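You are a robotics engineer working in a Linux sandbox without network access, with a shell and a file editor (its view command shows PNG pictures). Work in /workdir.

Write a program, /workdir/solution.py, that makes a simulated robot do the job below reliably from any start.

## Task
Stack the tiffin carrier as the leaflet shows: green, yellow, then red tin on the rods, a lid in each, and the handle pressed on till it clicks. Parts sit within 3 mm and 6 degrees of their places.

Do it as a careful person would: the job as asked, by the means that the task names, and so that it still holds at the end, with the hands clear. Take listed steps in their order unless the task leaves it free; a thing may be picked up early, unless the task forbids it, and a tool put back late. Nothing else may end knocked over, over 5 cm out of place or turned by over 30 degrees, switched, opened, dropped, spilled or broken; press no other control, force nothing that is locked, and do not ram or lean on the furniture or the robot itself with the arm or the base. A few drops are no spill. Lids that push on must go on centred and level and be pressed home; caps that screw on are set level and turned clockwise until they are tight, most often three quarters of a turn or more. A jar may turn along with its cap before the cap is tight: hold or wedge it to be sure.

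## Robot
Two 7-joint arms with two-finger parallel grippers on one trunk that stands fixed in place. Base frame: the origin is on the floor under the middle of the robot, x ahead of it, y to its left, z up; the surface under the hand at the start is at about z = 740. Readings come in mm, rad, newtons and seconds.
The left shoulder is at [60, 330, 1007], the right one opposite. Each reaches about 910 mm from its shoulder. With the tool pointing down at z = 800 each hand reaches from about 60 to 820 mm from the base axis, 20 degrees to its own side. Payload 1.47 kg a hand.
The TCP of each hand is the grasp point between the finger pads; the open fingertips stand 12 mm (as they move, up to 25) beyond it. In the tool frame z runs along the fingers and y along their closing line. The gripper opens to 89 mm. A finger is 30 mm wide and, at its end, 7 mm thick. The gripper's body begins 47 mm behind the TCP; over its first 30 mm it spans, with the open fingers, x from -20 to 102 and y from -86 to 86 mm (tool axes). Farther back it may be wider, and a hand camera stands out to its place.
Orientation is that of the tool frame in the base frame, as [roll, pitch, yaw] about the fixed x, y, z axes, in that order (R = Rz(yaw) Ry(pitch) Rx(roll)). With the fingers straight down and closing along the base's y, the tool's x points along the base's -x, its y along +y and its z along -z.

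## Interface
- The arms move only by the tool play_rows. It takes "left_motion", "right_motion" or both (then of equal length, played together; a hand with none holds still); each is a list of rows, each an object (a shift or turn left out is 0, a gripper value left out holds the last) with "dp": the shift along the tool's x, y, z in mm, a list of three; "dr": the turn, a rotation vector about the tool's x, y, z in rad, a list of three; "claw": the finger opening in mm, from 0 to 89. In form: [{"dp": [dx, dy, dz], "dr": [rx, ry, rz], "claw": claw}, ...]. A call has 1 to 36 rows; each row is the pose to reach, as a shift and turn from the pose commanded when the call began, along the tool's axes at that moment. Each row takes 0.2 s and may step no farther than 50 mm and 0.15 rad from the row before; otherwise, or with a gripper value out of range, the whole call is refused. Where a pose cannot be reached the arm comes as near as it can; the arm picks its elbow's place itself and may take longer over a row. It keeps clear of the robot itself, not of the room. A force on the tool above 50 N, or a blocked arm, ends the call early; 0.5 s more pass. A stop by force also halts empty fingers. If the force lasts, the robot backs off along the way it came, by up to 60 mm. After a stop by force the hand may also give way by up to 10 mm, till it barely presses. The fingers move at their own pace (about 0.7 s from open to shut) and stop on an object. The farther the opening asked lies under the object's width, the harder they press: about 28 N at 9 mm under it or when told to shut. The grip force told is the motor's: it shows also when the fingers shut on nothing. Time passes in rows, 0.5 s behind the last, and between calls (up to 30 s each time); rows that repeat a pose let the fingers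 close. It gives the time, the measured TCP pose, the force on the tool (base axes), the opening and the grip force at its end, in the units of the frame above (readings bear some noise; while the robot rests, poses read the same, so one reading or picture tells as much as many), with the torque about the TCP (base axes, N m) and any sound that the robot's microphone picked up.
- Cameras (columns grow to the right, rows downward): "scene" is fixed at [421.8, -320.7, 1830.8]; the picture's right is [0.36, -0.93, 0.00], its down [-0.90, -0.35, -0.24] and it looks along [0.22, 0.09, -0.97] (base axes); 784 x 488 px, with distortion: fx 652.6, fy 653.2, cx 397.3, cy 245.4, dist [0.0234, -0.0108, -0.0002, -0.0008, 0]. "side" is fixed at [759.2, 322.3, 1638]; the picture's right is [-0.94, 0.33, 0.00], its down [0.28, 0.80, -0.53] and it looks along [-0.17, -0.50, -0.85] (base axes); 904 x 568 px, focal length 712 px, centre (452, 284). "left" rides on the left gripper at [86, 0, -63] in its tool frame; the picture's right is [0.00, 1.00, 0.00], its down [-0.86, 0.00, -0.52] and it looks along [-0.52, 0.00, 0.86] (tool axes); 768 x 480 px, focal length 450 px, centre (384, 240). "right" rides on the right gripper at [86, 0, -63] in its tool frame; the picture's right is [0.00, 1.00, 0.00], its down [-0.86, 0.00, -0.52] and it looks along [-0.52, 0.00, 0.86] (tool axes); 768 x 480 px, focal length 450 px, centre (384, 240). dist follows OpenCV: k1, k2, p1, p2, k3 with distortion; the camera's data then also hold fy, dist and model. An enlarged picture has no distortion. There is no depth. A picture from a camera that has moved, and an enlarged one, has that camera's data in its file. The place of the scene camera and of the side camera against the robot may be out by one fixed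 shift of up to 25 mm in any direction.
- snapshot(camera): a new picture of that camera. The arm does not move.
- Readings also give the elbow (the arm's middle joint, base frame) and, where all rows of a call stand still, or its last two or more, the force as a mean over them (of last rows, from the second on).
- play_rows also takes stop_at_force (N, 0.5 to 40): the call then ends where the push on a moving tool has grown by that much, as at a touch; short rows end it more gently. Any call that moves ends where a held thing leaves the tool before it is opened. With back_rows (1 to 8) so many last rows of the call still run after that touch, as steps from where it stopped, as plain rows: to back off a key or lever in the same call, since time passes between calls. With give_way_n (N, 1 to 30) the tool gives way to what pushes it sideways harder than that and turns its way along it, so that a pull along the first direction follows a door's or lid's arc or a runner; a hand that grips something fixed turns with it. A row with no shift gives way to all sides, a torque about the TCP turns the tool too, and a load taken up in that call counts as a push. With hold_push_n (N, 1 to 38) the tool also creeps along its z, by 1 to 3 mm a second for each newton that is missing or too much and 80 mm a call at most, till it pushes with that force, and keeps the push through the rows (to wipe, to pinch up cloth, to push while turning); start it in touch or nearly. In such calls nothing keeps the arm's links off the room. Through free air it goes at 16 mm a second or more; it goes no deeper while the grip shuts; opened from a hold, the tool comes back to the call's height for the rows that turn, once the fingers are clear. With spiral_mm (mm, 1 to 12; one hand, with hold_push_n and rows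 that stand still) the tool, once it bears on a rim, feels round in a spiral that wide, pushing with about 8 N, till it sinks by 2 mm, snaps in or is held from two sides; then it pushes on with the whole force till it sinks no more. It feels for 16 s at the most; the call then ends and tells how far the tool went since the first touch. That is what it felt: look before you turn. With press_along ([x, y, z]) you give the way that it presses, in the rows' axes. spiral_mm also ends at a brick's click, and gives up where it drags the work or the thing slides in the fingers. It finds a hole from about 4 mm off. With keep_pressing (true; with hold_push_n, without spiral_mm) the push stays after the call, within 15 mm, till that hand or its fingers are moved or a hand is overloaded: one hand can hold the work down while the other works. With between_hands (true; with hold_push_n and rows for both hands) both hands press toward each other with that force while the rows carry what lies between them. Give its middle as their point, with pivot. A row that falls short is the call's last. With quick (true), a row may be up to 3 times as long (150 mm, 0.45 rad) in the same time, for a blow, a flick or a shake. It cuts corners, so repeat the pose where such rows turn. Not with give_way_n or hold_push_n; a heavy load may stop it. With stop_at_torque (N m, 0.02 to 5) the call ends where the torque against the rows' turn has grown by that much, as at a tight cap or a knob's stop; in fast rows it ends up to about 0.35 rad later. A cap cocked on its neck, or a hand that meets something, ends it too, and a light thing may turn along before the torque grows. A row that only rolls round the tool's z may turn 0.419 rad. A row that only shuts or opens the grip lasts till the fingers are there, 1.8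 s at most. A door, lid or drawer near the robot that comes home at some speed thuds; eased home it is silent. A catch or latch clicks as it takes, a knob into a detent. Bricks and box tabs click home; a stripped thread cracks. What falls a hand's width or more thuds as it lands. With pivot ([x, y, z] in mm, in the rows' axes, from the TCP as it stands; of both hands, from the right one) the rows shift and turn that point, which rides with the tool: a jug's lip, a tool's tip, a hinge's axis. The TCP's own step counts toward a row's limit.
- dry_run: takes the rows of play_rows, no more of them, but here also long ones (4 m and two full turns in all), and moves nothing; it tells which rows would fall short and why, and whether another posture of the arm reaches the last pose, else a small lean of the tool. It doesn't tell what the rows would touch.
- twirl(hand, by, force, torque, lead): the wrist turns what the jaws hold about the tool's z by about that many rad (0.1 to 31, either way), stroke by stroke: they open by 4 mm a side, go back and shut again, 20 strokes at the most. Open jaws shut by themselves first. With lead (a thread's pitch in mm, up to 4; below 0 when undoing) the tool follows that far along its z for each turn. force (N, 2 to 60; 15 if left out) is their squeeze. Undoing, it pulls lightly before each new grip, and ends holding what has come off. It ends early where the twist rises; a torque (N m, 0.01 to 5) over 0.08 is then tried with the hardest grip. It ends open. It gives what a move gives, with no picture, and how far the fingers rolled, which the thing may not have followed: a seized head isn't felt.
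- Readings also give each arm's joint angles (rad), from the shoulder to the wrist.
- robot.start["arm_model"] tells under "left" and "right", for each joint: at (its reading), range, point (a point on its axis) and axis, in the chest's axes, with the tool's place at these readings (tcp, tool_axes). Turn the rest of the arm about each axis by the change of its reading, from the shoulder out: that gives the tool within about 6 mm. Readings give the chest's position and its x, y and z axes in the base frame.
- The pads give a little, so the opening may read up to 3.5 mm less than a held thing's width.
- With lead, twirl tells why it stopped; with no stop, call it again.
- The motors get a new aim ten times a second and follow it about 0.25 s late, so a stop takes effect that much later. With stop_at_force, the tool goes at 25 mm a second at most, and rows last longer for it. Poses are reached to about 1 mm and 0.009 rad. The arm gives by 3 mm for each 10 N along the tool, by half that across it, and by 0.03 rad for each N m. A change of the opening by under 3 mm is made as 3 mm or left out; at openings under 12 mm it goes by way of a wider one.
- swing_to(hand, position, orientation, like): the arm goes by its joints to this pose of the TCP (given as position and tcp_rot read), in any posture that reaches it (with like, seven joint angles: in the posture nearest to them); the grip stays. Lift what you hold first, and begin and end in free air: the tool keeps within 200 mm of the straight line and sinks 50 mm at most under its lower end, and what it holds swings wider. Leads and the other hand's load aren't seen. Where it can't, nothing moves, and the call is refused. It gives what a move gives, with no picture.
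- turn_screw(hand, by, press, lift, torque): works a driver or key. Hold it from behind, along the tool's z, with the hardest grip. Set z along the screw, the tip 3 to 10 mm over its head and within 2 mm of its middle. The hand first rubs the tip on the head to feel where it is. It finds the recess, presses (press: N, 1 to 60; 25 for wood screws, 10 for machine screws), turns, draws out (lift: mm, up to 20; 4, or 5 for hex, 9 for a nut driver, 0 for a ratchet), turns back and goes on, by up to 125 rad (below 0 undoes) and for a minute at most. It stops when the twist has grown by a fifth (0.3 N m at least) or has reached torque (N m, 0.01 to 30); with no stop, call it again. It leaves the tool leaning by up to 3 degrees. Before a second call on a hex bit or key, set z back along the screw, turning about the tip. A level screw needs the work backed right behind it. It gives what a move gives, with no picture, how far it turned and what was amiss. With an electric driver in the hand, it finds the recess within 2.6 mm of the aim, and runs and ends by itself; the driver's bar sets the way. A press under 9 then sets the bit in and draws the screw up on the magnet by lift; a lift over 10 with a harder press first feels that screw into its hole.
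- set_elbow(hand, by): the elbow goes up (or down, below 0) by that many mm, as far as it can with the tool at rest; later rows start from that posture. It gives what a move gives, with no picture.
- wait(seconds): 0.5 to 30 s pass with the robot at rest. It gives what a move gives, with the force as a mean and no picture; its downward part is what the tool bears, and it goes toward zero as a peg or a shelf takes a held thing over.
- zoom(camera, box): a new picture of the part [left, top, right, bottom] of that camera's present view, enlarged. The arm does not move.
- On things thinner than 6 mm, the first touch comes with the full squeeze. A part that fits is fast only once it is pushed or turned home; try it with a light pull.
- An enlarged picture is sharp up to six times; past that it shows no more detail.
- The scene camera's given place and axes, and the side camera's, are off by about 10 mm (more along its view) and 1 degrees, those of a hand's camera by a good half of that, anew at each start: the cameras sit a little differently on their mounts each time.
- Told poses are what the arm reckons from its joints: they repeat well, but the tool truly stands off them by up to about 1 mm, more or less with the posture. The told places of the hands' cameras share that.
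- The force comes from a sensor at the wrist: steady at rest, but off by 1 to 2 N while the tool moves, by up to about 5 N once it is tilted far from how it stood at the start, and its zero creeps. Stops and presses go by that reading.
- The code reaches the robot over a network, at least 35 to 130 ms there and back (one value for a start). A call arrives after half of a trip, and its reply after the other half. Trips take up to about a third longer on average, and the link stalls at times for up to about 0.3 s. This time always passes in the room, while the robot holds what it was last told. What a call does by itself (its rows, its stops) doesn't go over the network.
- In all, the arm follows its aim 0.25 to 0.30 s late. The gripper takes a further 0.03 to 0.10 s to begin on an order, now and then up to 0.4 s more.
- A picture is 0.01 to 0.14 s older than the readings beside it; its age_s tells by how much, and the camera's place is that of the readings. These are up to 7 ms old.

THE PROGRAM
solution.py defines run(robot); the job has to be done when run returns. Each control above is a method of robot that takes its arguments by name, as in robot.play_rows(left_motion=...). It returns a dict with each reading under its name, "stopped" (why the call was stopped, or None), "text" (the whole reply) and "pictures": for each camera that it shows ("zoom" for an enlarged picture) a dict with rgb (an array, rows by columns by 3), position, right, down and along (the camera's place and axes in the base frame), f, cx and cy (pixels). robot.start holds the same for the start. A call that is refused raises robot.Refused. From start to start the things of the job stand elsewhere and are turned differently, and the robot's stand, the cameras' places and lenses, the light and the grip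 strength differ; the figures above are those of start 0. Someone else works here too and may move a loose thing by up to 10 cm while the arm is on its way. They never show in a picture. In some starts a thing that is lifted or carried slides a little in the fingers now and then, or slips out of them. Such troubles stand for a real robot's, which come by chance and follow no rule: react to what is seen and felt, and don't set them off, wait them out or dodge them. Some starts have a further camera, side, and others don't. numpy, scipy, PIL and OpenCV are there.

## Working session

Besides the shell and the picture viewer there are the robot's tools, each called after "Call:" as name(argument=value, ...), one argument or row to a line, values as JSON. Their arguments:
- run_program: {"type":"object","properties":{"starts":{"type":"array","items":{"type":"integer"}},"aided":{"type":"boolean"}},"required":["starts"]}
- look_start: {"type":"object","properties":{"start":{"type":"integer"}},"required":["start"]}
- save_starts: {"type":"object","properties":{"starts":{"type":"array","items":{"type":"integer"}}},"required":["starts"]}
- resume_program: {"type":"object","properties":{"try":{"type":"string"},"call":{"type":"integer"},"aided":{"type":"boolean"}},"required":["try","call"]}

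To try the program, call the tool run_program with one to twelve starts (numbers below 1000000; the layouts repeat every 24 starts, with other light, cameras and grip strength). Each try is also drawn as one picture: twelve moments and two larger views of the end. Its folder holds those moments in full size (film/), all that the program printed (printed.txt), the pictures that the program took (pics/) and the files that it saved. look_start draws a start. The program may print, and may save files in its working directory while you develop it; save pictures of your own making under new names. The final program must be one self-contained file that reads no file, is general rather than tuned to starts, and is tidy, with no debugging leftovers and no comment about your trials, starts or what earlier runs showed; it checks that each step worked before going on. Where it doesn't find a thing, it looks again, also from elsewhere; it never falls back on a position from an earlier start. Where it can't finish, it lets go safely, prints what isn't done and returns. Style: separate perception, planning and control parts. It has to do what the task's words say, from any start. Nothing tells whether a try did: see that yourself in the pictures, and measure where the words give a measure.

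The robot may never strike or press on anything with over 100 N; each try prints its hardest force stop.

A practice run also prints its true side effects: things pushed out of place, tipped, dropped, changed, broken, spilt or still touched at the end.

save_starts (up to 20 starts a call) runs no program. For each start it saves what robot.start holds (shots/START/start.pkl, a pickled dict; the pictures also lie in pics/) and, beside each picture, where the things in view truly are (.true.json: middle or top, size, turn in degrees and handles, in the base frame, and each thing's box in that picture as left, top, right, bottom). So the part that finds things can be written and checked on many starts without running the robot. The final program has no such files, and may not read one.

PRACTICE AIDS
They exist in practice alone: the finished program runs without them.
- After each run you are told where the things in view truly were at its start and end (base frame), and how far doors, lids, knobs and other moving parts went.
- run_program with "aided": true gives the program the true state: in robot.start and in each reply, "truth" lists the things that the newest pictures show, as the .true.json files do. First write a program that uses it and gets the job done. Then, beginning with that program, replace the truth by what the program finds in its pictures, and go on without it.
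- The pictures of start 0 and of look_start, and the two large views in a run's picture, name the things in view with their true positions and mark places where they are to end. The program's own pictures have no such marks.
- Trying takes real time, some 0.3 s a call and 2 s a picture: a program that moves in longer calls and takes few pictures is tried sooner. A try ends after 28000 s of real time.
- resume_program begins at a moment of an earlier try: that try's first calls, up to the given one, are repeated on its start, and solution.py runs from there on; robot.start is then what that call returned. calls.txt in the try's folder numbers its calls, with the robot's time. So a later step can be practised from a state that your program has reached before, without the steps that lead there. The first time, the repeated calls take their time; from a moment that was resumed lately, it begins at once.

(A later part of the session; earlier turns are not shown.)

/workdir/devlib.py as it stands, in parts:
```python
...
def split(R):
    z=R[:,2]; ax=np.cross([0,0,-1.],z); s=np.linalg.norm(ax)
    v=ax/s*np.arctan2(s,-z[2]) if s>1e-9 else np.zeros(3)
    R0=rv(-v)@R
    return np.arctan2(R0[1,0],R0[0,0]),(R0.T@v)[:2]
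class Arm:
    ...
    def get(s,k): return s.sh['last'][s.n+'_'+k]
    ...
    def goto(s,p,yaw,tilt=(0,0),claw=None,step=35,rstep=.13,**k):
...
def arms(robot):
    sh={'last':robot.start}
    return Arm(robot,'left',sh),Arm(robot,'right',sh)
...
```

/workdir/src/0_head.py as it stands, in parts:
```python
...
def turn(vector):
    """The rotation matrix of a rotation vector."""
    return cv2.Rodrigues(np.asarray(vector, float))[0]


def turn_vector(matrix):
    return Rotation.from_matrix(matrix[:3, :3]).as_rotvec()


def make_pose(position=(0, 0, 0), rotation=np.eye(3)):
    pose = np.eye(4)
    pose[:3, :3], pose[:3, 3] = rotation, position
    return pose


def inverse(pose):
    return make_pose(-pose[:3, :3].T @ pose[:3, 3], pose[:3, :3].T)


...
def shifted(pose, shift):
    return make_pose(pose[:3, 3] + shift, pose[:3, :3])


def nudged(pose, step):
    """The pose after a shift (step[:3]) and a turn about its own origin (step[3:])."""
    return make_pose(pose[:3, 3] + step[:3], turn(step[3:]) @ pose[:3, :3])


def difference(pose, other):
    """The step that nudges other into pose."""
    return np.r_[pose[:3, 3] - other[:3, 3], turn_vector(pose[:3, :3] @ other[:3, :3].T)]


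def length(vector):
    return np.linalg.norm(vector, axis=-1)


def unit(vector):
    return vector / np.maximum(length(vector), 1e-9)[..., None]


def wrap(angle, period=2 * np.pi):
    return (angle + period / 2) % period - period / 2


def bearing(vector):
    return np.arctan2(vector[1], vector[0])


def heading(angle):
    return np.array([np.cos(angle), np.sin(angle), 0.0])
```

View /workdir/pics/m.png

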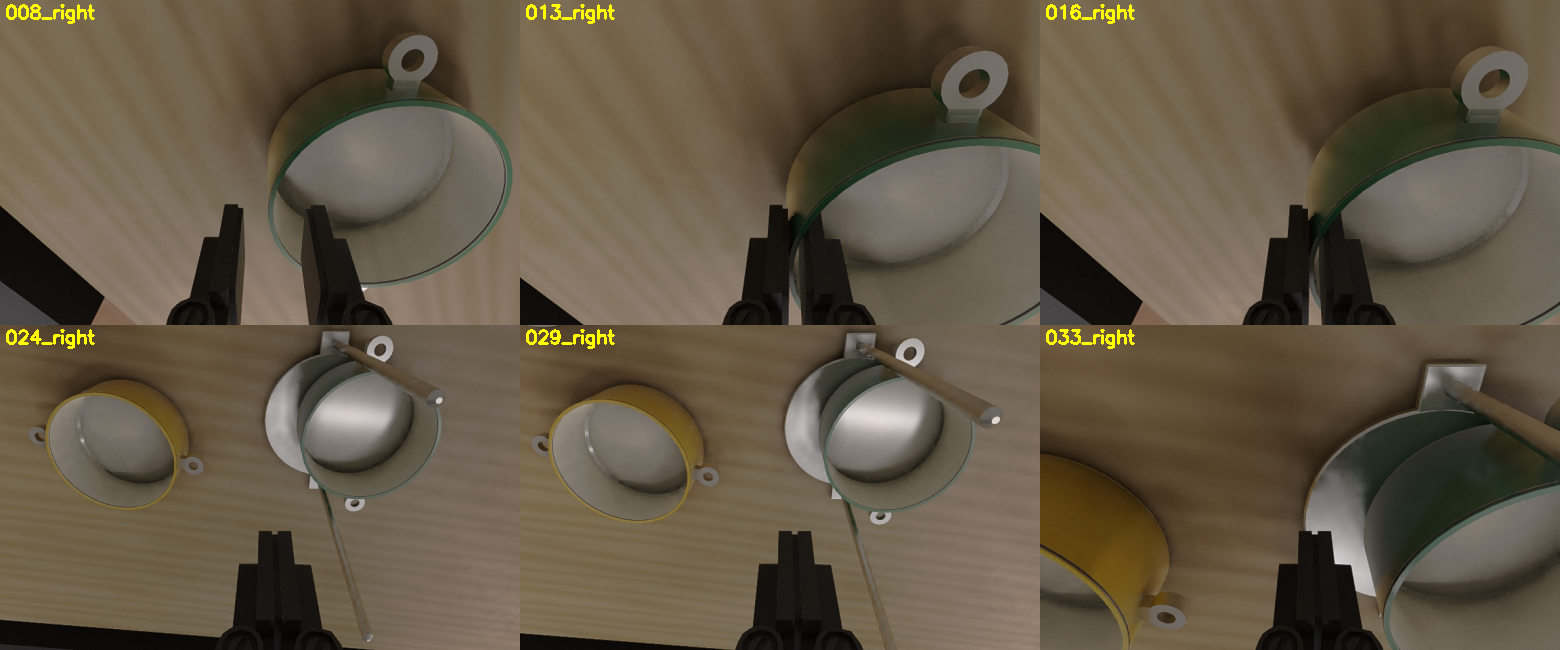

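```bash
cd /workdir; sed -n '23,72p' runs/006_start0/printed.txt | sed -e 's/ T \[[^]]*\]//' -e 's/; the commanded.*//' | cut -c1-220
```

```text
right t 42.9 p [701.3, -404.0, 959.3] rot [-3.141, 0.002, -0.522] F [-0.1, 0.5, 0.6] gap 35.9 0.0 
right t 44.4 p [701.7, -406.8, 799.9] rot [3.14, 0.002, -0.523] F [-0.3, -0.3, 0.5] gap 35.9 0.1 
right t 45.2 p [700.2, -404.5, 800.5] rot [-3.136, -0.006, -0.524] F [-0.4, 0.2, 0.4] gap 35.9 0.0 
right t 50.1 p [701.1, -404.7, 764.1] rot [-3.136, -0.004, -0.524] F [-0.2, 0.0, 0.6] gap 35.9 0.2 ["stopped in row 14 (right hand): the force on the tool changed by as much as was asked
right t 50.9 p [700.6, -404.5, 766.4] rot [-3.136, -0.004, -0.525] F [0.0, 0.0, 0.1] gap 35.9 0.1 
right t 52.0 p [700.7, -404.4, 766.6] rot [-3.136, -0.004, -0.524] F [0.1, 0.1, 0.3] gap 18.1 27.7 
right t 54.0 p [699.1, -404.5, 794.9] rot [-3.138, 0.0, -0.525] F [-0.2, 0.0, -1.1] gap 18.1 27.7 
   TRUTH tin lid [669.0, 89.0, 748.0] -75.0 0 [740.0, 757.0]
   TRUTH tin lid [702.0, -404.0, 779.0] -1.0 0 [770.0, 787.0]
   TRUTH tin lid [747.0, -100.0, 748.0] -110.0 0 [740.0, 757.0]
right t 57.0 p [700.5, -404.1, 957.6] rot [-3.136, -0.003, -0.524] F [-0.3, -0.1, -0.3] gap 18.1 28.0 
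right t 59.4 p [567.0, -147.7, 958.7] rot [3.137, 0.002, 0.632] F [0.0, -0.5, -0.6] gap 18.1 28.0 
right t 60.8 p [566.8, -145.8, 824.8] rot [-3.14, -0.003, 0.639] F [-0.2, 0.0, -0.3] gap 18.1 27.9 
right t 61.6 p [566.7, -147.3, 824.7] rot [-3.138, -0.004, 0.628] F [-0.2, -0.1, -0.2] gap 18.1 28.3 
right t 64.3 p [567.1, -147.2, 820.1] rot [-3.14, -0.004, 0.628] F [0.0, 0.0, 0.5] gap 18.1 28.2 ["stopped in row 5 (right hand): the force on the tool changed by as much as was asked
right t 66.5 p [567.2, -147.1, 820.1] rot [-3.136, 0.005, 0.63] F [-0.2, -0.1, 0.0] gap 27.5 0.1 
right t 67.9 p [565.2, -147.6, 960.6] rot [-3.138, 0.003, 0.63] F [-0.5, -0.2, 0.0] gap 27.5 0.1 
   TRUTH tiffin frame [565.0, -147.0, 827.0] 7.0 0 [740.0, 914.0]
   TRUTH green tin [568.0, -172.0, 769.0] 8.0 0 [745.0, 793.0]
   TRUTH tin lid [669.0, 89.0, 748.0] -75.0 0 [740.0, 757.0]
   TRUTH yellow tin [529.0, 29.0, 764.0] 85.0 0 [740.0, 788.0]
   TRUTH tin lid [568.0, -146.0, 801.0] 65.0 0 [793.0, 810.0]
   TRUTH tin lid [747.0, -100.0, 748.0] -110.0 0 [740.0, 757.0]
right t 71.8 p [380.6, -399.6, 999.4] rot [-3.138, -0.007, 0.0] F [-0.2, 0.2, -0.3] gap 27.5 0.2 
left t 75.2 p [477.5, 33.3, 959.8] rot [3.14, 0.0, -1.662] F [0.0, -0.3, 0.2] gap 23.9 0.1 
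left t 76.6 p [479.2, 33.8, 825.1] rot [3.14, 0.001, -1.66] F [0.0, -0.2, 0.8] gap 23.9 0.1 
left t 77.4 p [477.9, 33.4, 825.4] rot [3.14, 0.0, -1.651] F [-0.2, -0.3, -0.1] gap 23.9 0.2 
left t 80.5 p [478.1, 32.8, 792.7] rot [3.14, 0.0, -1.651] F [0.3, -0.1, 0.6] gap 23.9 0.0 
left t 81.7 p [478.2, 32.8, 793.0] rot [3.14, 0.0, -1.651] F [0.0, 0.1, 0.8] gap 5.2 27.4 
left t 83.8 p [478.1, 32.9, 823.0] rot [-3.14, -0.002, -1.651] F [0.3, -0.4, -1.1] gap 5.2 26.8 
   TRUTH yellow tin [527.0, 29.0, 794.0] 84.0 0 [770.0, 818.0]
left t 86.8 p [478.0, 33.4, 983.8] rot [-3.14, -0.002, -1.651] F [0.0, -0.2, -1.0] gap 5.2 27.0 
left t 89.9 p [552.1, -149.0, 981.7] rot [3.14, -0.003, -0.26] F [-0.8, 0.2, -1.4] gap 5.2 27.2 ['left hand out of reach, approached as far as the arm can: row 12 (row 12: the arm is stretched; short by 18.0 mm and 0.122
left t 90.7 p [552.1, -150.0, 979.8] rot [3.14, -0.003, -0.242] F [0.0, -0.3, -1.0] gap 5.2 27.3 ['left hand out of reach, approached as far as the arm can: row 1 (row 1: the arm is stretched; short by 20.0 mm and 0.105 
left t 91.5 p [552.1, -152.6, 977.8] rot [3.138, -0.005, -0.225] F [0.2, 0.1, -0.7] gap 5.2 27.1 ['left hand out of reach, approached as far as the arm can: row 1 (row 1: the arm is stretched; short by 18.0 mm and 0.087 
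   TRUTH tiffin frame [565.0, -147.0, 827.0] 7.0 0 [740.0, 914.0]
   TRUTH yellow tin [563.0, -105.0, 942.0] 167.0 1 [916.0, 967.0]
left t 94.6 p [552.6, -152.5, 957.7] rot [3.138, -0.005, -0.225] F [-0.2, -0.1, -0.8] gap 5.2 26.9 
left t 100.5 p [552.8, -153.1, 869.4] rot [3.14, -0.003, -0.225] F [-0.3, 0.3, 0.6] gap 5.2 26.8 ["stopped in row 20 (left hand): the force on the tool changed by as much as was asked
   TRUTH tiffin frame [565.0, -147.0, 827.0] 7.0 0 [740.0, 914.0]
   TRUTH yellow tin [563.0, -104.0, 834.0] 167.0 0 [810.0, 858.0]
left t 102.7 p [552.4, -151.9, 869.4] rot [3.139, -0.004, -0.217] F [-0.1, 0.3, 0.3] gap 19.9 0.5 
left t 104.1 p [552.3, -152.2, 961.0] rot [3.138, -0.005, -0.217] F [-0.6, 0.1, 0.8] gap 19.9 0.1 
   TRUTH tiffin frame [565.0, -147.0, 827.0] 7.0 0 [740.0, 914.0]
   TRUTH yellow tin [560.0, -75.0, 793.0] 170.0 45 [725.0, 861.0]
left t 108.3 p [669.6, 87.6, 960.7] rot [-3.138, 0.001, -0.531] F [0.1, -0.1, 0.3] gap 35.9 0.0 
left t 110.7 p [669.2, 89.3, 799.8] rot [3.14, -0.004, -0.521] F [-0.3, 0.3, 0.0] gap 35.9 0.0 
left t 111.5 p [669.3, 89.2, 800.0] rot [3.14, -0.004, -0.521] F [-0.2, 0.4, 0.2] gap 35.9 0.0 
left t 116.0 p [669.7, 88.8, 767.4] rot [3.14, -0.004, -0.521] F [-0.5, -0.1, 0.8] gap 35.9 0.1 ["stopped in row 14 (left hand): the force on the tool changed by as much as was asked
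left t 116.8 p [669.9, 89.1, 770.5] rot [3.14, -0.004, -0.521] F [-0.5, 0.0, 0.3] gap 35.9 0.1 
```

```bash
cd /workdir; cat > solution.py <<'E'
import sys; sys.path.insert(0,'/workdir')
from devlib import *
def run(robot):
    L,R=arms(robot)
    L.goto([380,300,1000],0)
    R.goto([560,-330,940],0)
    log=[]
    def go(tag,rows,**k):
        r=robot.play_rows(right_motion=rows,**k); R.sh['last']=r
        log.append((tag,rows[-1],R.p,R.R,R.get('joint angles')))
    go('0',[{}])
    for i in range(12): go('x',[dict(dp=[.3,0,0])])
    for i in range(12): go('y',[dict(dp=[0,.3,0])])
    for i in range(8): go('z',[dict(dp=[0,0,.3])])
    for i in range(12): go('rx',[dict(dr=[.002,0,0])])
    for i in range(12): go('rz',[dict(dr=[0,0,.002])])
    for i in range(10): go('Z',[dict(dp=[0,0,4])])
    for i in range(6): go('Zs',[dict(dp=[0,0,2]),dict(dp=[0,0,4])],stop_at_force=5)
    for i in range(6): go('Zh',[dict(dp=[0,0,4])]*4)
    for i in range(3): go('hold',[{}])
    pickle.dump(log,open('log.pkl','wb'))
E
cat > an.py <<'E'
import pickle,sys,numpy as np
from scipy.spatial.transform import Rotation as Rot
np.set_printoptions(precision=1,suppress=True,linewidth=200)
log=pickle.load(open(sys.argv[1]+'/log.pkl','rb'))
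p,R=log[0][2:4]
for tag,row,pm,Rm,q in log:
    p=p+R@np.array(row.get('dp',[0,0,0])); R=R@Rot.from_rotvec(row.get('dr',[0,0,0])).as_matrix()
    print(tag,pm,'err',pm-p,1000*Rot.from_matrix(Rm@R.T).as_rotvec(),np.round((np.array(q)-log[0][4])*1000).astype(int))
E
```

```text
(no output)
```

Call:
run_program(
  starts=[0],
  aided=true,
)

```text
start 0: the program ran to its end; ended at 82 s after 84 calls; force stops 0; side effects: none; picture: runs/007_start0/film.png
truly, at the start (base frame, mm): tiffin frame middle [567.0, -147.0, 827.0], turned 6.0 degrees; green tin middle [442.0, -379.0, 764.0], turned 65.0 degrees; tin lid middle [669.0, 89.0, 748.0], turned -75.0 degrees; yellow tin middle [529.0, 29.0, 764.0], turned 85.0 degrees; tin lid middle [701.0, -405.0, 748.0], turned -1.0 degrees; red tin middle [830.0, -571.0, 764.0], turned 104.0 degrees; tin lid middle [747.0, -100.0, 748.0], turned -110.0 degrees; tiffin handle middle [739.0, -223.0, 750.0], turned -169.0 degrees
truly, at the end (base frame, mm): tiffin frame middle [567.0, -147.0, 827.0], turned 6.0 degrees; green tin middle [442.0, -379.0, 764.0], turned 65.0 degrees; tin lid middle [669.0, 89.0, 748.0], turned -75.0 degrees; yellow tin middle [529.0, 29.0, 764.0], turned 85.0 degrees; tin lid middle [701.0, -405.0, 748.0], turned -1.0 degrees; red tin middle [830.0, -571.0, 764.0], turned 104.0 degrees; tin lid middle [747.0, -100.0, 748.0], turned -110.0 degrees; tiffin handle middle [739.0, -223.0, 750.0], turned -169.0 degrees; leaflet middle [955.0, -189.0, 873.0], turned -88.0 degrees
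left t 5.6 p [379.4, 299.7, 999.5] rot [3.136, 0.0, 0.002] F [-0.2, -0.2, 0.4] T [0.04, -0.01, 0.0] gap 88.8 0.1 
right t 11.2 p [560.2, -329.6, 940.0] rot [-3.14, 0.002, -0.002] F [-0.4, -0.1, 0.2] T [0.0, -0.06, 0.0] gap 88.8 0.1
```

```bash
cd /workdir; python3 an.py runs/007_start0 | tr -s ' '
```

```text
0 [ 560.6 -329.5 940. ] err [0. 0. 0.] [0. 0. 0.] [0 0 0 0 0 0 0]
x [ 560.5 -329.5 940. ] err [-0.4 0. 0. ] [0. 0. 0.] [ 0 0 0 0 -2 0 0]
x [ 560.5 -329.5 940. ] err [-0.7 0. 0. ] [0. 0. 0.] [ 0 0 0 0 -2 0 0]
x [ 561.2 -329.1 939.9] err [-0.3 0.4 -0.1] [-0. 0. 2.] [-4 5 1 -4 3 2 -2]
x [ 561.3 -329.3 940. ] err [-0.5 0.2 0. ] [0. 0. 0.] [-4 3 1 -4 3 2 -2]
x [ 561.6 -330. 940.1] err [-0.5 -0.5 0.1] [0. 0. 0.] [-7 5 3 -5 5 2 -4]
x [ 561.6 -330. 940. ] err [-0.8 -0.5 0. ] [0. 0. 0.] [-7 5 1 -5 5 2 -4]
x [ 562.7 -329.7 939.9] err [ 0. -0.2 -0.1] [0. 0. 0.] [-11 10 5 -9 9 3 -6]
x [ 562.6 -329.7 939.9] err [-0.4 -0.2 -0.1] [0. 0. 0.] [-11 10 5 -9 9 3 -6]
x [ 562.6 -329.7 939.9] err [-0.7 -0.2 -0.1] [0. 0. 0.] [-11 10 5 -9 9 3 -6]
x [ 563.6 -329.3 939.6] err [ 0. 0.2 -0.4] [-0. 0. 2.] [-14 15 7 -12 12 5 -9]
x [ 563.7 -329.5 939.7] err [-0.2 0. -0.3] [0. 0. 0.] [-14 14 7 -12 12 5 -7]
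x [ 563.7 -329.5 939.7] err [-0.5 0. -0.3] [0. 0. 0.] [-14 14 7 -12 12 5 -7]
y [ 563.8 -330.3 940. ] err [-0.4 -0.5 0. ] [0. 0. 0.] [-16 15 8 -14 14 5 -11]
y [ 563.8 -330.3 940. ] err [-0.4 -0.2 0. ] [0. 0. 0.] [-16 15 8 -14 14 5 -11]
y [ 563.8 -330.3 940. ] err [-0.4 0.1 0. ] [0. 0. 0.] [-16 15 8 -14 14 5 -11]
y [ 563.8 -330.3 940. ] err [-0.4 0.4 0. ] [0. 0. 0.] [-16 15 8 -14 14 5 -11]
y [ 564.3 -331.4 939.7] err [ 0.1 -0.4 -0.3] [0. 0. 0.] [-20 17 8 -16 16 7 -14]
y [ 564.3 -331.3 939.7] err [ 0.1 -0. -0.3] [0. 0. 0.] [-20 17 8 -16 16 7 -14]
y [ 564.3 -331.3 939.7] err [ 0.1 0.3 -0.3] [0. 0. 0.] [-20 17 8 -16 16 7 -14]
y [ 563.8 -332.7 939.6] err [-0.4 -0.8 -0.4] [0. 0. 0.] [-20 15 7 -14 14 5 -16]
y [ 563.8 -332.6 939.6] err [-0.4 -0.4 -0.4] [0. 0. 0.] [-20 15 7 -14 14 5 -14]
y [ 563.8 -332.5 939.6] err [-0.4 -0. -0.4] [0. 0. 0.] [-20 15 7 -14 14 5 -14]
y [ 563.8 -332.5 939.6] err [-0.4 0.3 -0.4] [0. 0. 0.] [-20 15 7 -14 14 5 -14]
y [ 564. -333.6 939.8] err [-0.2 -0.5 -0.2] [0. 0. 0.] [-23 17 8 -16 16 7 -18]
z [ 564. -333.6 939.8] err [-0.2 -0.5 0.1] [0. 0. 0.] [-23 17 7 -16 16 7 -18]
z [ 564. -333.6 939.8] err [-0.2 -0.5 0.4] [0. 0. 0.] [-23 17 7 -16 16 7 -18]
z [ 564. -333.6 939.8] err [-0.2 -0.5 0.7] [0. 0. 0.] [-23 17 7 -16 14 7 -18]
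z [ 564.2 -333.4 938.9] err [ 0. -0.3 0.1] [0. 0. 0.] [-25 19 8 -14 16 3 -19]
z [ 564.2 -333.4 939. ] err [ 0. -0.3 0.5] [0. 0. 0.] [-25 19 8 -14 16 3 -19]
z [ 564.2 -333.4 939. ] err [ 0. -0.3 0.8] [0. 0. 0.] [-25 19 8 -14 16 3 -19]
z [ 564.3 -333.5 937.8] err [ 0.1 -0.4 -0.1] [0. 0. 0.] [-25 21 10 -12 17 2 -19]
z [ 564.2 -333.5 937.8] err [ 0. -0.4 0.2] [0. 0. 0.] [-25 21 10 -12 17 2 -19]
rx [ 564.2 -333.5 937.9] err [ 0. -0.4 0.3] [-2. 0. 0.] [-25 21 10 -12 17 2 -19]
rx [ 564.2 -333.5 937.9] err [ 0. -0.4 0.3] [-4. 0. 0.] [-25 21 10 -12 17 2 -19]
rx [ 564.3 -333.5 937.9] err [ 0.1 -0.4 0.3] [-6. 0. 0.] [-25 21 10 -12 17 2 -19]
rx [ 564.2 -333.7 937.8] err [ 0. -0.6 0.2] [ 0. 4. -0.] [-34 22 14 -16 28 9 -28]
rx [ 564.1 -333.3 937.8] err [-0.1 -0.2 0.2] [-2. 3. 0.] [-34 22 14 -16 28 7 -28]
rx [ 564.1 -333.3 937.8] err [-0.1 -0.2 0.2] [-4. 3. 0.] [-34 22 14 -16 28 7 -28]
rx [ 564.3 -333.7 938. ] err [ 0.1 -0.6 0.4] [-4. -5. -0.] [-28 12 10 -5 24 -5 -26]
rx [ 564. -333.3 937.8] err [-0.2 -0.2 0.2] [-4. -5. -0.] [-28 12 12 -5 24 -5 -26]
rx [ 563.9 -333.1 937.8] err [-0.3 -0. 0.2] [ 2. -2. 0.] [-37 15 15 -11 35 3 -35]
rx [ 564.1 -333.4 937.8] err [-0.1 -0.3 0.2] [-2. -2. -0.] [-37 15 15 -11 35 2 -35]
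rx [ 564. -333.4 937.8] err [-0.2 -0.3 0.2] [-4. -2. -0.] [-37 15 15 -9 35 2 -35]
rx [ 564.1 -333.4 937.8] err [-0.1 -0.3 0.2] [-6. -2. -0.] [-37 15 15 -11 35 2 -35]
rz [ 564. -333.4 937.8] err [-0.2 -0.3 0.2] [-6. -2. 2.] [-37 15 15 -11 35 2 -35]
rz [ 564. -333.4 937.8] err [-0.2 -0.3 0.2] [-6. -2.1 4. ] [-37 15 15 -9 35 2 -35]
rz [ 564.1 -333.4 937.8] err [-0.1 -0.3 0.2] [-5. -2.1 -3. ] [-35 15 14 -9 35 2 -26]
rz [ 564. -333.3 937.8] err [-0.2 -0.2 0.2] [-5. -2.2 -1. ] [-35 15 14 -9 35 2 -26]
rz [ 564. -333.3 937.8] err [-0.2 -0.2 0.2] [-5. -2.2 1. ] [-35 15 14 -9 35 2 -26]
rz [ 564. -333.3 937.8] err [-0.2 -0.2 0.2] [-5. -2.2 3. ] [-35 15 14 -9 35 2 -26]
rz [ 564.1 -333.3 937.9] err [-0.1 -0.2 0.3] [-5. -1.3 -4. ] [-34 15 12 -9 35 2 -18]
rz [ 564. -333.3 937.8] err [-0.2 -0.2 0.2] [-5. -1.3 -2. ] [-34 15 12 -9 35 2 -18]
rz [ 564.1 -333.3 937.8] err [-0.1 -0.2 0.2] [-5. -1.4 -0. ] [-34 15 12 -9 35 2 -18]
rz [ 564. -333.3 937.8] err [-0.2 -0.2 0.2] [-5. -1.4 2. ] [-34 15 12 -9 35 2 -18]
rz [ 564. -333.3 937.8] err [-0.2 -0.2 0.2] [-5. -1.4 4. ] [-34 15 12 -9 35 2 -18]
rz [ 564.1 -333.3 937.9] err [-0.1 -0.2 0.3] [-5.1 -2.5 -2. ] [-34 15 12 -9 37 2 -9]
Z [ 564.1 -333.3 933.7] err [-0.1 -0.3 0.1] [-5.1 -2.5 -0. ] [-39 24 17 -4 43 -9 -16]
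Z [ 563.9 -333.7 929.8] err [-0.3 -0.8 0.2] [-3.1 -2.5 -2. ] [-44 29 22 3 50 -18 -19]
Z [ 564. -333.7 925.8] err [-0.2 -0.9 0.2] [-5.1 -2.5 -2. ] [-48 35 26 8 56 -26 -23]
Z [ 564. -333.7 921.9] err [-0.2 -1. 0.3] [-5.1 -2.5 -2. ] [-53 40 31 14 63 -35 -28]
Z [ 563.7 -332.4 917.5] err [-0.5 0.2 -0.1] [-5.1 -2.5 -2. ] [-54 47 36 22 70 -45 -32]
Z [ 563.6 -332.6 913.3] err [-0.6 -0.1 -0.3] [-5. -0.5 -2. ] [-60 52 41 28 77 -54 -37]
Z [ 563.5 -332.5 909.3] err [-0.7 -0.1 -0.3] [-5.1 -2.5 -2. ] [-65 59 48 33 84 -65 -42]
Z [ 563.6 -332.4 905.3] err [-0.6 -0.1 -0.3] [-5.1 -2.5 -2. ] [-70 66 54 38 92 -73 -47]
Z [ 563.7 -332.6 902. ] err [-0.5 -0.4 0.4] [-5. -0.5 -2. ] [-74 71 59 42 98 -80 -51]
Z [ 564. -332.6 897.9] err [-0.2 -0.5 0.3] [-5.1 -2.5 -2. ] [-81 80 66 45 106 -89 -58]
Zs [ 564. -332. 894.] err [-0.2 0. 0.4] [-3.1 -2.5 -2. ] [-61 99 43 50 133 -94 -75]
Zs [ 564.4 -332.5 890.1] err [ 0.2 -0.6 0.5] [-5.1 -2.5 -2. ] [ -68 106 50 52 141 -101 -81]
Zs [ 564.2 -332.5 885.8] err [ 0. -0.7 0.2] [-5.1 -2.5 -2. ] [ -74 113 57 57 150 -110 -86]
Zs [ 564. -332.5 881.7] err [-0.2 -0.8 0.1] [-5.1 -2.5 -2. ] [ -81 120 64 63 157 -121 -91]
Zs [ 563.6 -331.6 878.2] err [-0.6 0. 0.6] [-5.1 -2.5 -2. ] [ -82 125 69 68 162 -129 -95]
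Zs [ 563.6 -331.2 874. ] err [-0.6 0.3 0.4] [-5.1 -2.5 -2. ] [ -89 132 78 71 171 -138 -100]
Zh [ 564.1 -331.7 870.1] err [-0.1 -0.3 0.5] [-5.1 -2.5 -2. ] [ -95 139 85 75 180 -145 -105]
Zh [ 563.8 -331.6 866.2] err [-0.4 -0.3 0.6] [-5.1 -2.5 -2. ] [-102 146 92 78 188 -154 -110]
Zh [ 564.2 -331.6 862. ] err [ 0. -0.4 0.4] [-5.1 -2.5 -2. ] [-109 155 99 80 197 -162 -117]
Zh [ 564.2 -331.7 858.1] err [ 0. -0.6 0.5] [-5.1 -2.5 -2. ] [-114 162 108 84 206 -171 -122]
Zh [ 564.2 -331.7 854. ] err [ 0. -0.7 0.4] [-5.1 -2.5 -2. ] [-121 171 115 87 215 -178 -128]
Zh [ 564.2 -331.6 849.9] err [ 0. -0.7 0.3] [-5.1 -2.5 -2. ] [-128 178 123 89 223 -187 -135]
hold [ 564.2 -331.6 849.9] err [ 0. -0.7 0.3] [-5.1 -2.5 -2. ] [-128 178 123 89 223 -187 -135]
hold [ 564.2 -331.6 849.9] err [ 0. -0.7 0.3] [-5.1 -2.5 -2. ] [-128 178 123 89 223 -187 -135]
hold [ 564.2 -331.6 849.9] err [ 0. -0.7 0.3] [-5.1 -2.5 -2. ] [-128 178 123 89 223 -187 -135]
```

```bash
cd /workdir; cat > ctl.py <<'E'
exec(open('/workdir/src/0_head.py').read())
import pickle
DOWN = np.diag([1.0, -1.0, -1.0])
SH={'left':np.array([60,330,1007.]),'right':np.array([60,-330,1007.])}
def tool_pose(position, yaw, lean=(0.0, 0.0)):
    return make_pose(position, turn(Z * yaw) @ DOWN @ turn([*lean, 0.0]))
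def yaw_and_lean(pose):
    axis = np.cross(-Z, pose[:3, 2])
    lean = unit(axis) * np.arctan2(length(axis), -pose[2, 2])
    upright = turn(-lean) @ pose[:3, :3]
    return bearing(upright[:, 0]), (upright.T @ lean)[:2]
class Hand:
    def __init__(s,robot,name,sh):
        s.r=robot; s.n=name; s.sh=sh; s.reset()
    def reset(s):
        s.aim=s.pose; s.doubt=np.diag([.5**2]*3+[.003**2]*3)
    def get(s,k): return s.sh['last'][s.n+'_'+k]
    @property
    def pose(s): return make_pose(s.get('position'),Rotation.from_euler('xyz',s.get('tcp_rot')).as_matrix())
    def az(s,p): return bearing(p[:3,3]-SH[s.n])
    def play(s,poses,gap=None,**k):
        rel=[inverse(s.aim)@p for p in poses]
        rows=[dict(dp=r[:3,3].tolist(),dr=turn_vector(r).tolist()) for r in rel]
        if gap is not None: rows[0]['claw']=gap
        r=s.r.play_rows(**{s.n+'_motion':rows},**k); s.sh['last']=r
        extra=[l[:150] for l in r['text'].split('\n') if not l.startswith(('left_','right_','chest','clock')) and 'joints allow' not in l]
        err=difference(s.pose,poses[-1])
        if r['stopped'] or length(err[:3])>3 or 'hold_push_n' in k: s.reset()
        else:
            F=np.eye(6); F[:3,3:]=np.cross(np.eye(3),poses[-1][:3,3]-s.aim[:3,3]).T
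            N=np.diag([.5**2]*3+[.003**2]*3); P=F@s.doubt@F.T+N*.01; K=P@np.linalg.inv(P+N)
            s.aim=nudged(poses[-1],K@err); s.doubt=P-K@P
        print(s.n[0],r['clock'],s.get('position'),'err',np.round(err*[1,1,1,1e3,1e3,1e3],1).tolist(),'F',s.get('ft_force'),'gap',s.get('finger_gap'),s.get('grip_force'),r['stopped'] or '',[e for e in extra if 'stopped in' not in e] or '')
        return r
    def move(s,goal,speed=150,rate=.45,gap=None,**k):
        y0,l0=yaw_and_lean(s.aim); y1,l1=yaw_and_lean(goal)
        ref=s.az(s.aim)+s.get('joint angles')[6]*(1 if s.n=='left' else -1)
        a=np.r_[s.aim[:3,3],ref+wrap(y0-ref),l0]; b=np.r_[goal[:3,3],s.az(goal)+wrap(y1-s.az(goal)),l1]
        n=int(max(length(b[:3]-a[:3])/speed,(abs(b[3]-a[3])+length(b[4:]-a[4:]))/rate)/.2)+3
        m=n//37+1
        for j in range(m):
            u=np.linspace(0,1,n//m+1)[1:]; u=(j+u*u*(3-2*u))/m
            r=s.play([tool_pose(w[:3],w[3],w[4:]) for w in a+(b-a)*u[:,None]],gap,**k)
            if r['stopped']: break
        return r
    def feel(s,d,force,step=3,**k):
        n=min(36,int(length(np.array(d))/step)+1)
        return s.play([shifted(s.aim,np.array(d)*i/n) for i in range(1,n+1)],stop_at_force=force,**k)
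    def shift(s,d,**k): return s.move(shifted(s.aim,d),**k)
    def to_z(s,z,**k): return s.shift([0,0,z-s.aim[2,3]],**k)
    def grip(s,g): return s.play([s.aim],g)
    def elbow(s):
        r=s.r.set_elbow(hand=s.n,by=200); s.sh['last']=r; print('elbow',s.get('elbow'),s.get('joint angles'),difference(s.pose,s.aim).round(3))
    def snap(s,tag,cam=None):
        q=s.r.snapshot(camera=cam or s.n)
        pickle.dump(dict(pic=q['pictures'][cam or s.n],read={k:v for k,v in s.sh['last'].items() if k!='pictures'},truth=q.get('truth'),cam=cam or s.n),open(tag+'.pkl','wb'))
        return q
    def truth(s,*names):
        T=s.r.snapshot(camera='side')['truth']
        for t in T:
            if t['name'] in names: print('   TRUTH',t['name'],t['centre'],t['yaw'],t['tilt'],t['foot_top_z'])
        return {t['name']:t for t in T}
def hands(robot):
    sh={'last':robot.start}
    return Hand(robot,'left',sh),Hand(robot,'right',sh)
d=np.radians
E
cat > solution.py <<'E'
import sys; sys.path.insert(0,'/workdir')
from ctl import *
F=np.array([519,-101,0.]); FY=d(169-180)
def refresh(A):
    global FY
    t=A.truth('tiffin frame')['tiffin frame']; F[:2]=t['centre'][:2]; FY=wrap(d(t['yaw']),np.pi)
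def tin(A,c,yaw,side,base,tag):
    p=np.array([*c,0])+49.5*heading(yaw+side*np.pi/2)
    A.move(tool_pose(p+[0,0,960],yaw),gap=24); A.to_z(825); A.snap(tag+'_pre')
    A.feel([0,0,-32],8); A.grip(0)
    A.to_z(983); refresh(A)
    q=F+49.5*heading(FY+side*np.pi/2)
    A.move(tool_pose(q+[0,0,983],FY)); A.move(tool_pose(q+[0,0,914+4+23.5],FY)); A.snap(tag+'_hover'); A.truth(tag+' tin')
    A.feel([0,0,-20],5,2); A.snap(tag+'_on')
    A.feel([0,0,base+53-6-A.aim[2,3]],5); A.snap(tag+'_down'); A.truth(tag+' tin')
    A.grip(20); A.to_z(960); A.snap(tag+'_after'); A.truth(tag+' tin','tiffin frame')
def lid(A,c,yaw,dy,rim,tag):
    p=np.array([*c,0])
    A.move(tool_pose(p+[0,0,950],yaw),gap=36); A.to_z(800); A.snap(tag+'_pre')
    A.feel([0,0,-40],4); A.shift([0,0,2]); A.grip(0); A.snap(tag+'_grip')
    A.to_z(950); refresh(A); A.move(tool_pose(F+[0,0,950],FY+dy)); A.move(tool_pose(F+[0,0,rim+5+29],FY+dy)); A.snap(tag+'_hover')
    A.feel([0,0,-25],5,2); A.snap(tag+'_down')
    A.grip(28); A.to_z(960); A.snap(tag+'_after'); A.truth('tin lid','tiffin frame')
def run(robot):
    L,R=hands(robot)
    L.move(tool_pose([380,300,1000],0))
    tin(R,(511,-306),d(-78),-1,745,'green')
    lid(R,(690,-271),d(0),d(30),793,'lid1')
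    R.move(tool_pose([380,-400,1000],0)); R.elbow()
    tin(L,(512,81),d(17),1,792,'yellow')
    lid(L,(556,260),d(-30),-d(30),842,'lid2')
    L.move(tool_pose([380,300,1000],0)); L.elbow()
    tin(R,(736,-433),d(-1),1,839,'red')
    R.move(tool_pose([380,-400,1000],0)); R.elbow()
    lid(L,(703,81),d(-30),-d(30),891,'lid3')
    L.move(tool_pose([380,300,1000],0)); L.elbow()
E
```

```text
(no output)
```

Call:
run_program(
  starts=[13],
  aided=true,
)

```text
start 13: the program ran to its end; ended at 199 s after 125 calls; force stops 0; side effects: none; picture: runs/008_start13/film.png
truly, at the start (base frame, mm): tiffin frame middle [519.0, -101.0, 827.0], turned 169.0 degrees; green tin middle [511.0, -306.0, 764.0], turned -78.0 degrees; tin lid middle [556.0, 260.0, 748.0], turned 167.0 degrees; yellow tin middle [512.0, 81.0, 764.0], turned 17.0 degrees; tin lid middle [690.0, -271.0, 748.0], turned -87.0 degrees; red tin middle [736.0, -433.0, 764.0], turned -1.0 degrees; tin lid middle [703.0, 81.0, 748.0], turned -126.0 degrees; tiffin handle middle [704.0, -98.0, 750.0], turned -156.0 degrees
truly, at the end (base frame, mm): tiffin frame middle [519.0, -100.0, 827.0], turned 169.0 degrees; green tin middle [489.0, -259.0, 764.0], turned -79.0 degrees; tin lid middle [519.0, -102.0, 803.0], turned 153.0 degrees; yellow tin middle [519.0, -101.0, 786.0], turned -10.0 degrees; tin lid middle [520.0, -102.0, 753.0], turned -67.0 degrees; red tin middle [519.0, -99.0, 836.0], turned -11.0 degrees; tin lid middle [519.0, -99.0, 853.0], turned -138.0 degrees; tiffin handle middle [704.0, -98.0, 750.0], turned -156.0 degrees
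] F [0.3, -0.4, -1.6] gap 5.2 26.6  
   TRUTH red tin [520.0, -100.0, 856.0] -10.0 0 [832.0, 881.0]
r 161.9 [528.9, -51.2, 886.3] err [0.4, 0.2, 0.3, -1.7, -0.0, 1.8] F [0.4, -0.3, -0.4] gap 19.9 0.1  
r 163.6 [528.8, -51.0, 960.9] err [0.2, 0.3, 0.9, -1.6, -0.0, -0.2] F [0.2, -0.3, -0.1] gap 19.9 0.1  
   TRUTH tiffin frame [519.0, -100.0, 827.0] 169.0 0 [740.0, 914.0]
   TRUTH red tin [519.0, -99.0, 836.0] -11.0 0 [812.0, 860.0]
r 167.5 [379.6, -400.0, 999.4] err [-0.4, 0.0, -0.6, 3.6, -2.0, -3.0] F [0.0, 0.0, 0.0] gap 19.9 0.1  
elbow [-45.1, -369.9, 1282.8] [0.202, -0.548, -0.349, 2.419, -0.187, 1.248, -0.037] [ 0.078 -0.118 -0.221  0.001  0.    -0.002]
l 172.4 [703.0, 81.0, 949.9] err [0.0, 0.0, -0.1, 1.2, 2.8, -3.4] F [0.0, 0.0, 0.4] gap 35.7 0.0  
l 174.5 [702.6, 80.6, 799.6] err [-0.4, -0.4, -0.4, -0.4, 2.2, -3.2] F [0.2, -0.1, 0.2] gap 35.7 0.1  
l 178.1 [703.2, 80.9, 767.7] err [0.3, 0.0, 7.8, -1.3, 0.0, -2.9] F [0.4, -0.3, 1.0] gap 35.7 0.2 stopped in row 14 (left hand): the force on the tool changed by as much as was asked; the commanded pose now lies on the row's line, as far along as the tool got 
l 179.3 [703.2, 80.9, 769.5] err [0.0, 0.0, -0.2, 0.0, -0.0, 0.0] F [0.3, -0.3, 0.2] gap 35.7 0.0  
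l 180.6 [703.2, 80.8, 769.3] err [0.0, -0.1, -0.3, 0.0, -0.0, 0.0] F [0.3, -0.4, 0.3] gap 17.8 27.8  
l 183.2 [702.2, 81.0, 949.9] err [-1.0, 0.1, -0.1, 1.0, 1.7, 0.0] F [0.0, -0.6, -0.4] gap 17.8 27.7  
   TRUTH tiffin frame [519.0, -100.0, 827.0] 169.0 0 [740.0, 914.0]
l 186.2 [518.6, -101.0, 950.2] err [-0.4, -1.0, 0.2, 1.2, -1.0, 3.6] F [0.2, -0.3, -0.1] gap 17.8 28.1  
l 187.4 [519.4, -99.9, 925.1] err [0.4, 0.1, 0.1, 1.2, -1.0, 3.6] F [0.1, -0.3, -0.2] gap 17.8 27.6  
l 190.8 [519.2, -100.6, 900.6] err [0.1, -0.6, 0.6, 1.2, -1.0, 3.0] F [0.1, -0.5, 0.0] gap 17.8 28.0  
l 192.0 [519.3, -100.7, 900.5] err [0.1, -0.5, 0.4, 1.2, -1.0, 2.5] F [0.0, -0.5, 0.6] gap 27.6 0.1  
l 193.4 [519.1, -100.4, 960.6] err [-0.1, -0.1, 0.6, 1.2, -1.0, 2.1] F [0.1, -0.4, 0.3] gap 27.6 0.0  
   TRUTH tiffin frame [519.0, -100.0, 827.0] 169.0 0 [740.0, 914.0]
   TRUTH tin lid [519.0, -102.0, 803.0] 153.0 0 [795.0, 812.0]
   TRUTH tin lid [520.0, -102.0, 753.0] -67.0 0 [745.0, 762.0]
   TRUTH tin lid [519.0, -99.0, 853.0] -138.0 0 [845.0, 862.0]
l 197.7 [380.1, 300.3, 999.7] err [0.1, 0.3, -0.3, -1.6, -2.0, -0.0] F [-0.1, -0.4, 0.2] gap 27.6 0.0  
elbow [-43.9, 326.0, 1285.9] [0.002, -0.534, 0.075, 2.44, 0.042, 1.234, 0.054] [ 0.461 -0.196 -0.005 -0.001 -0.001  0.   ]
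```

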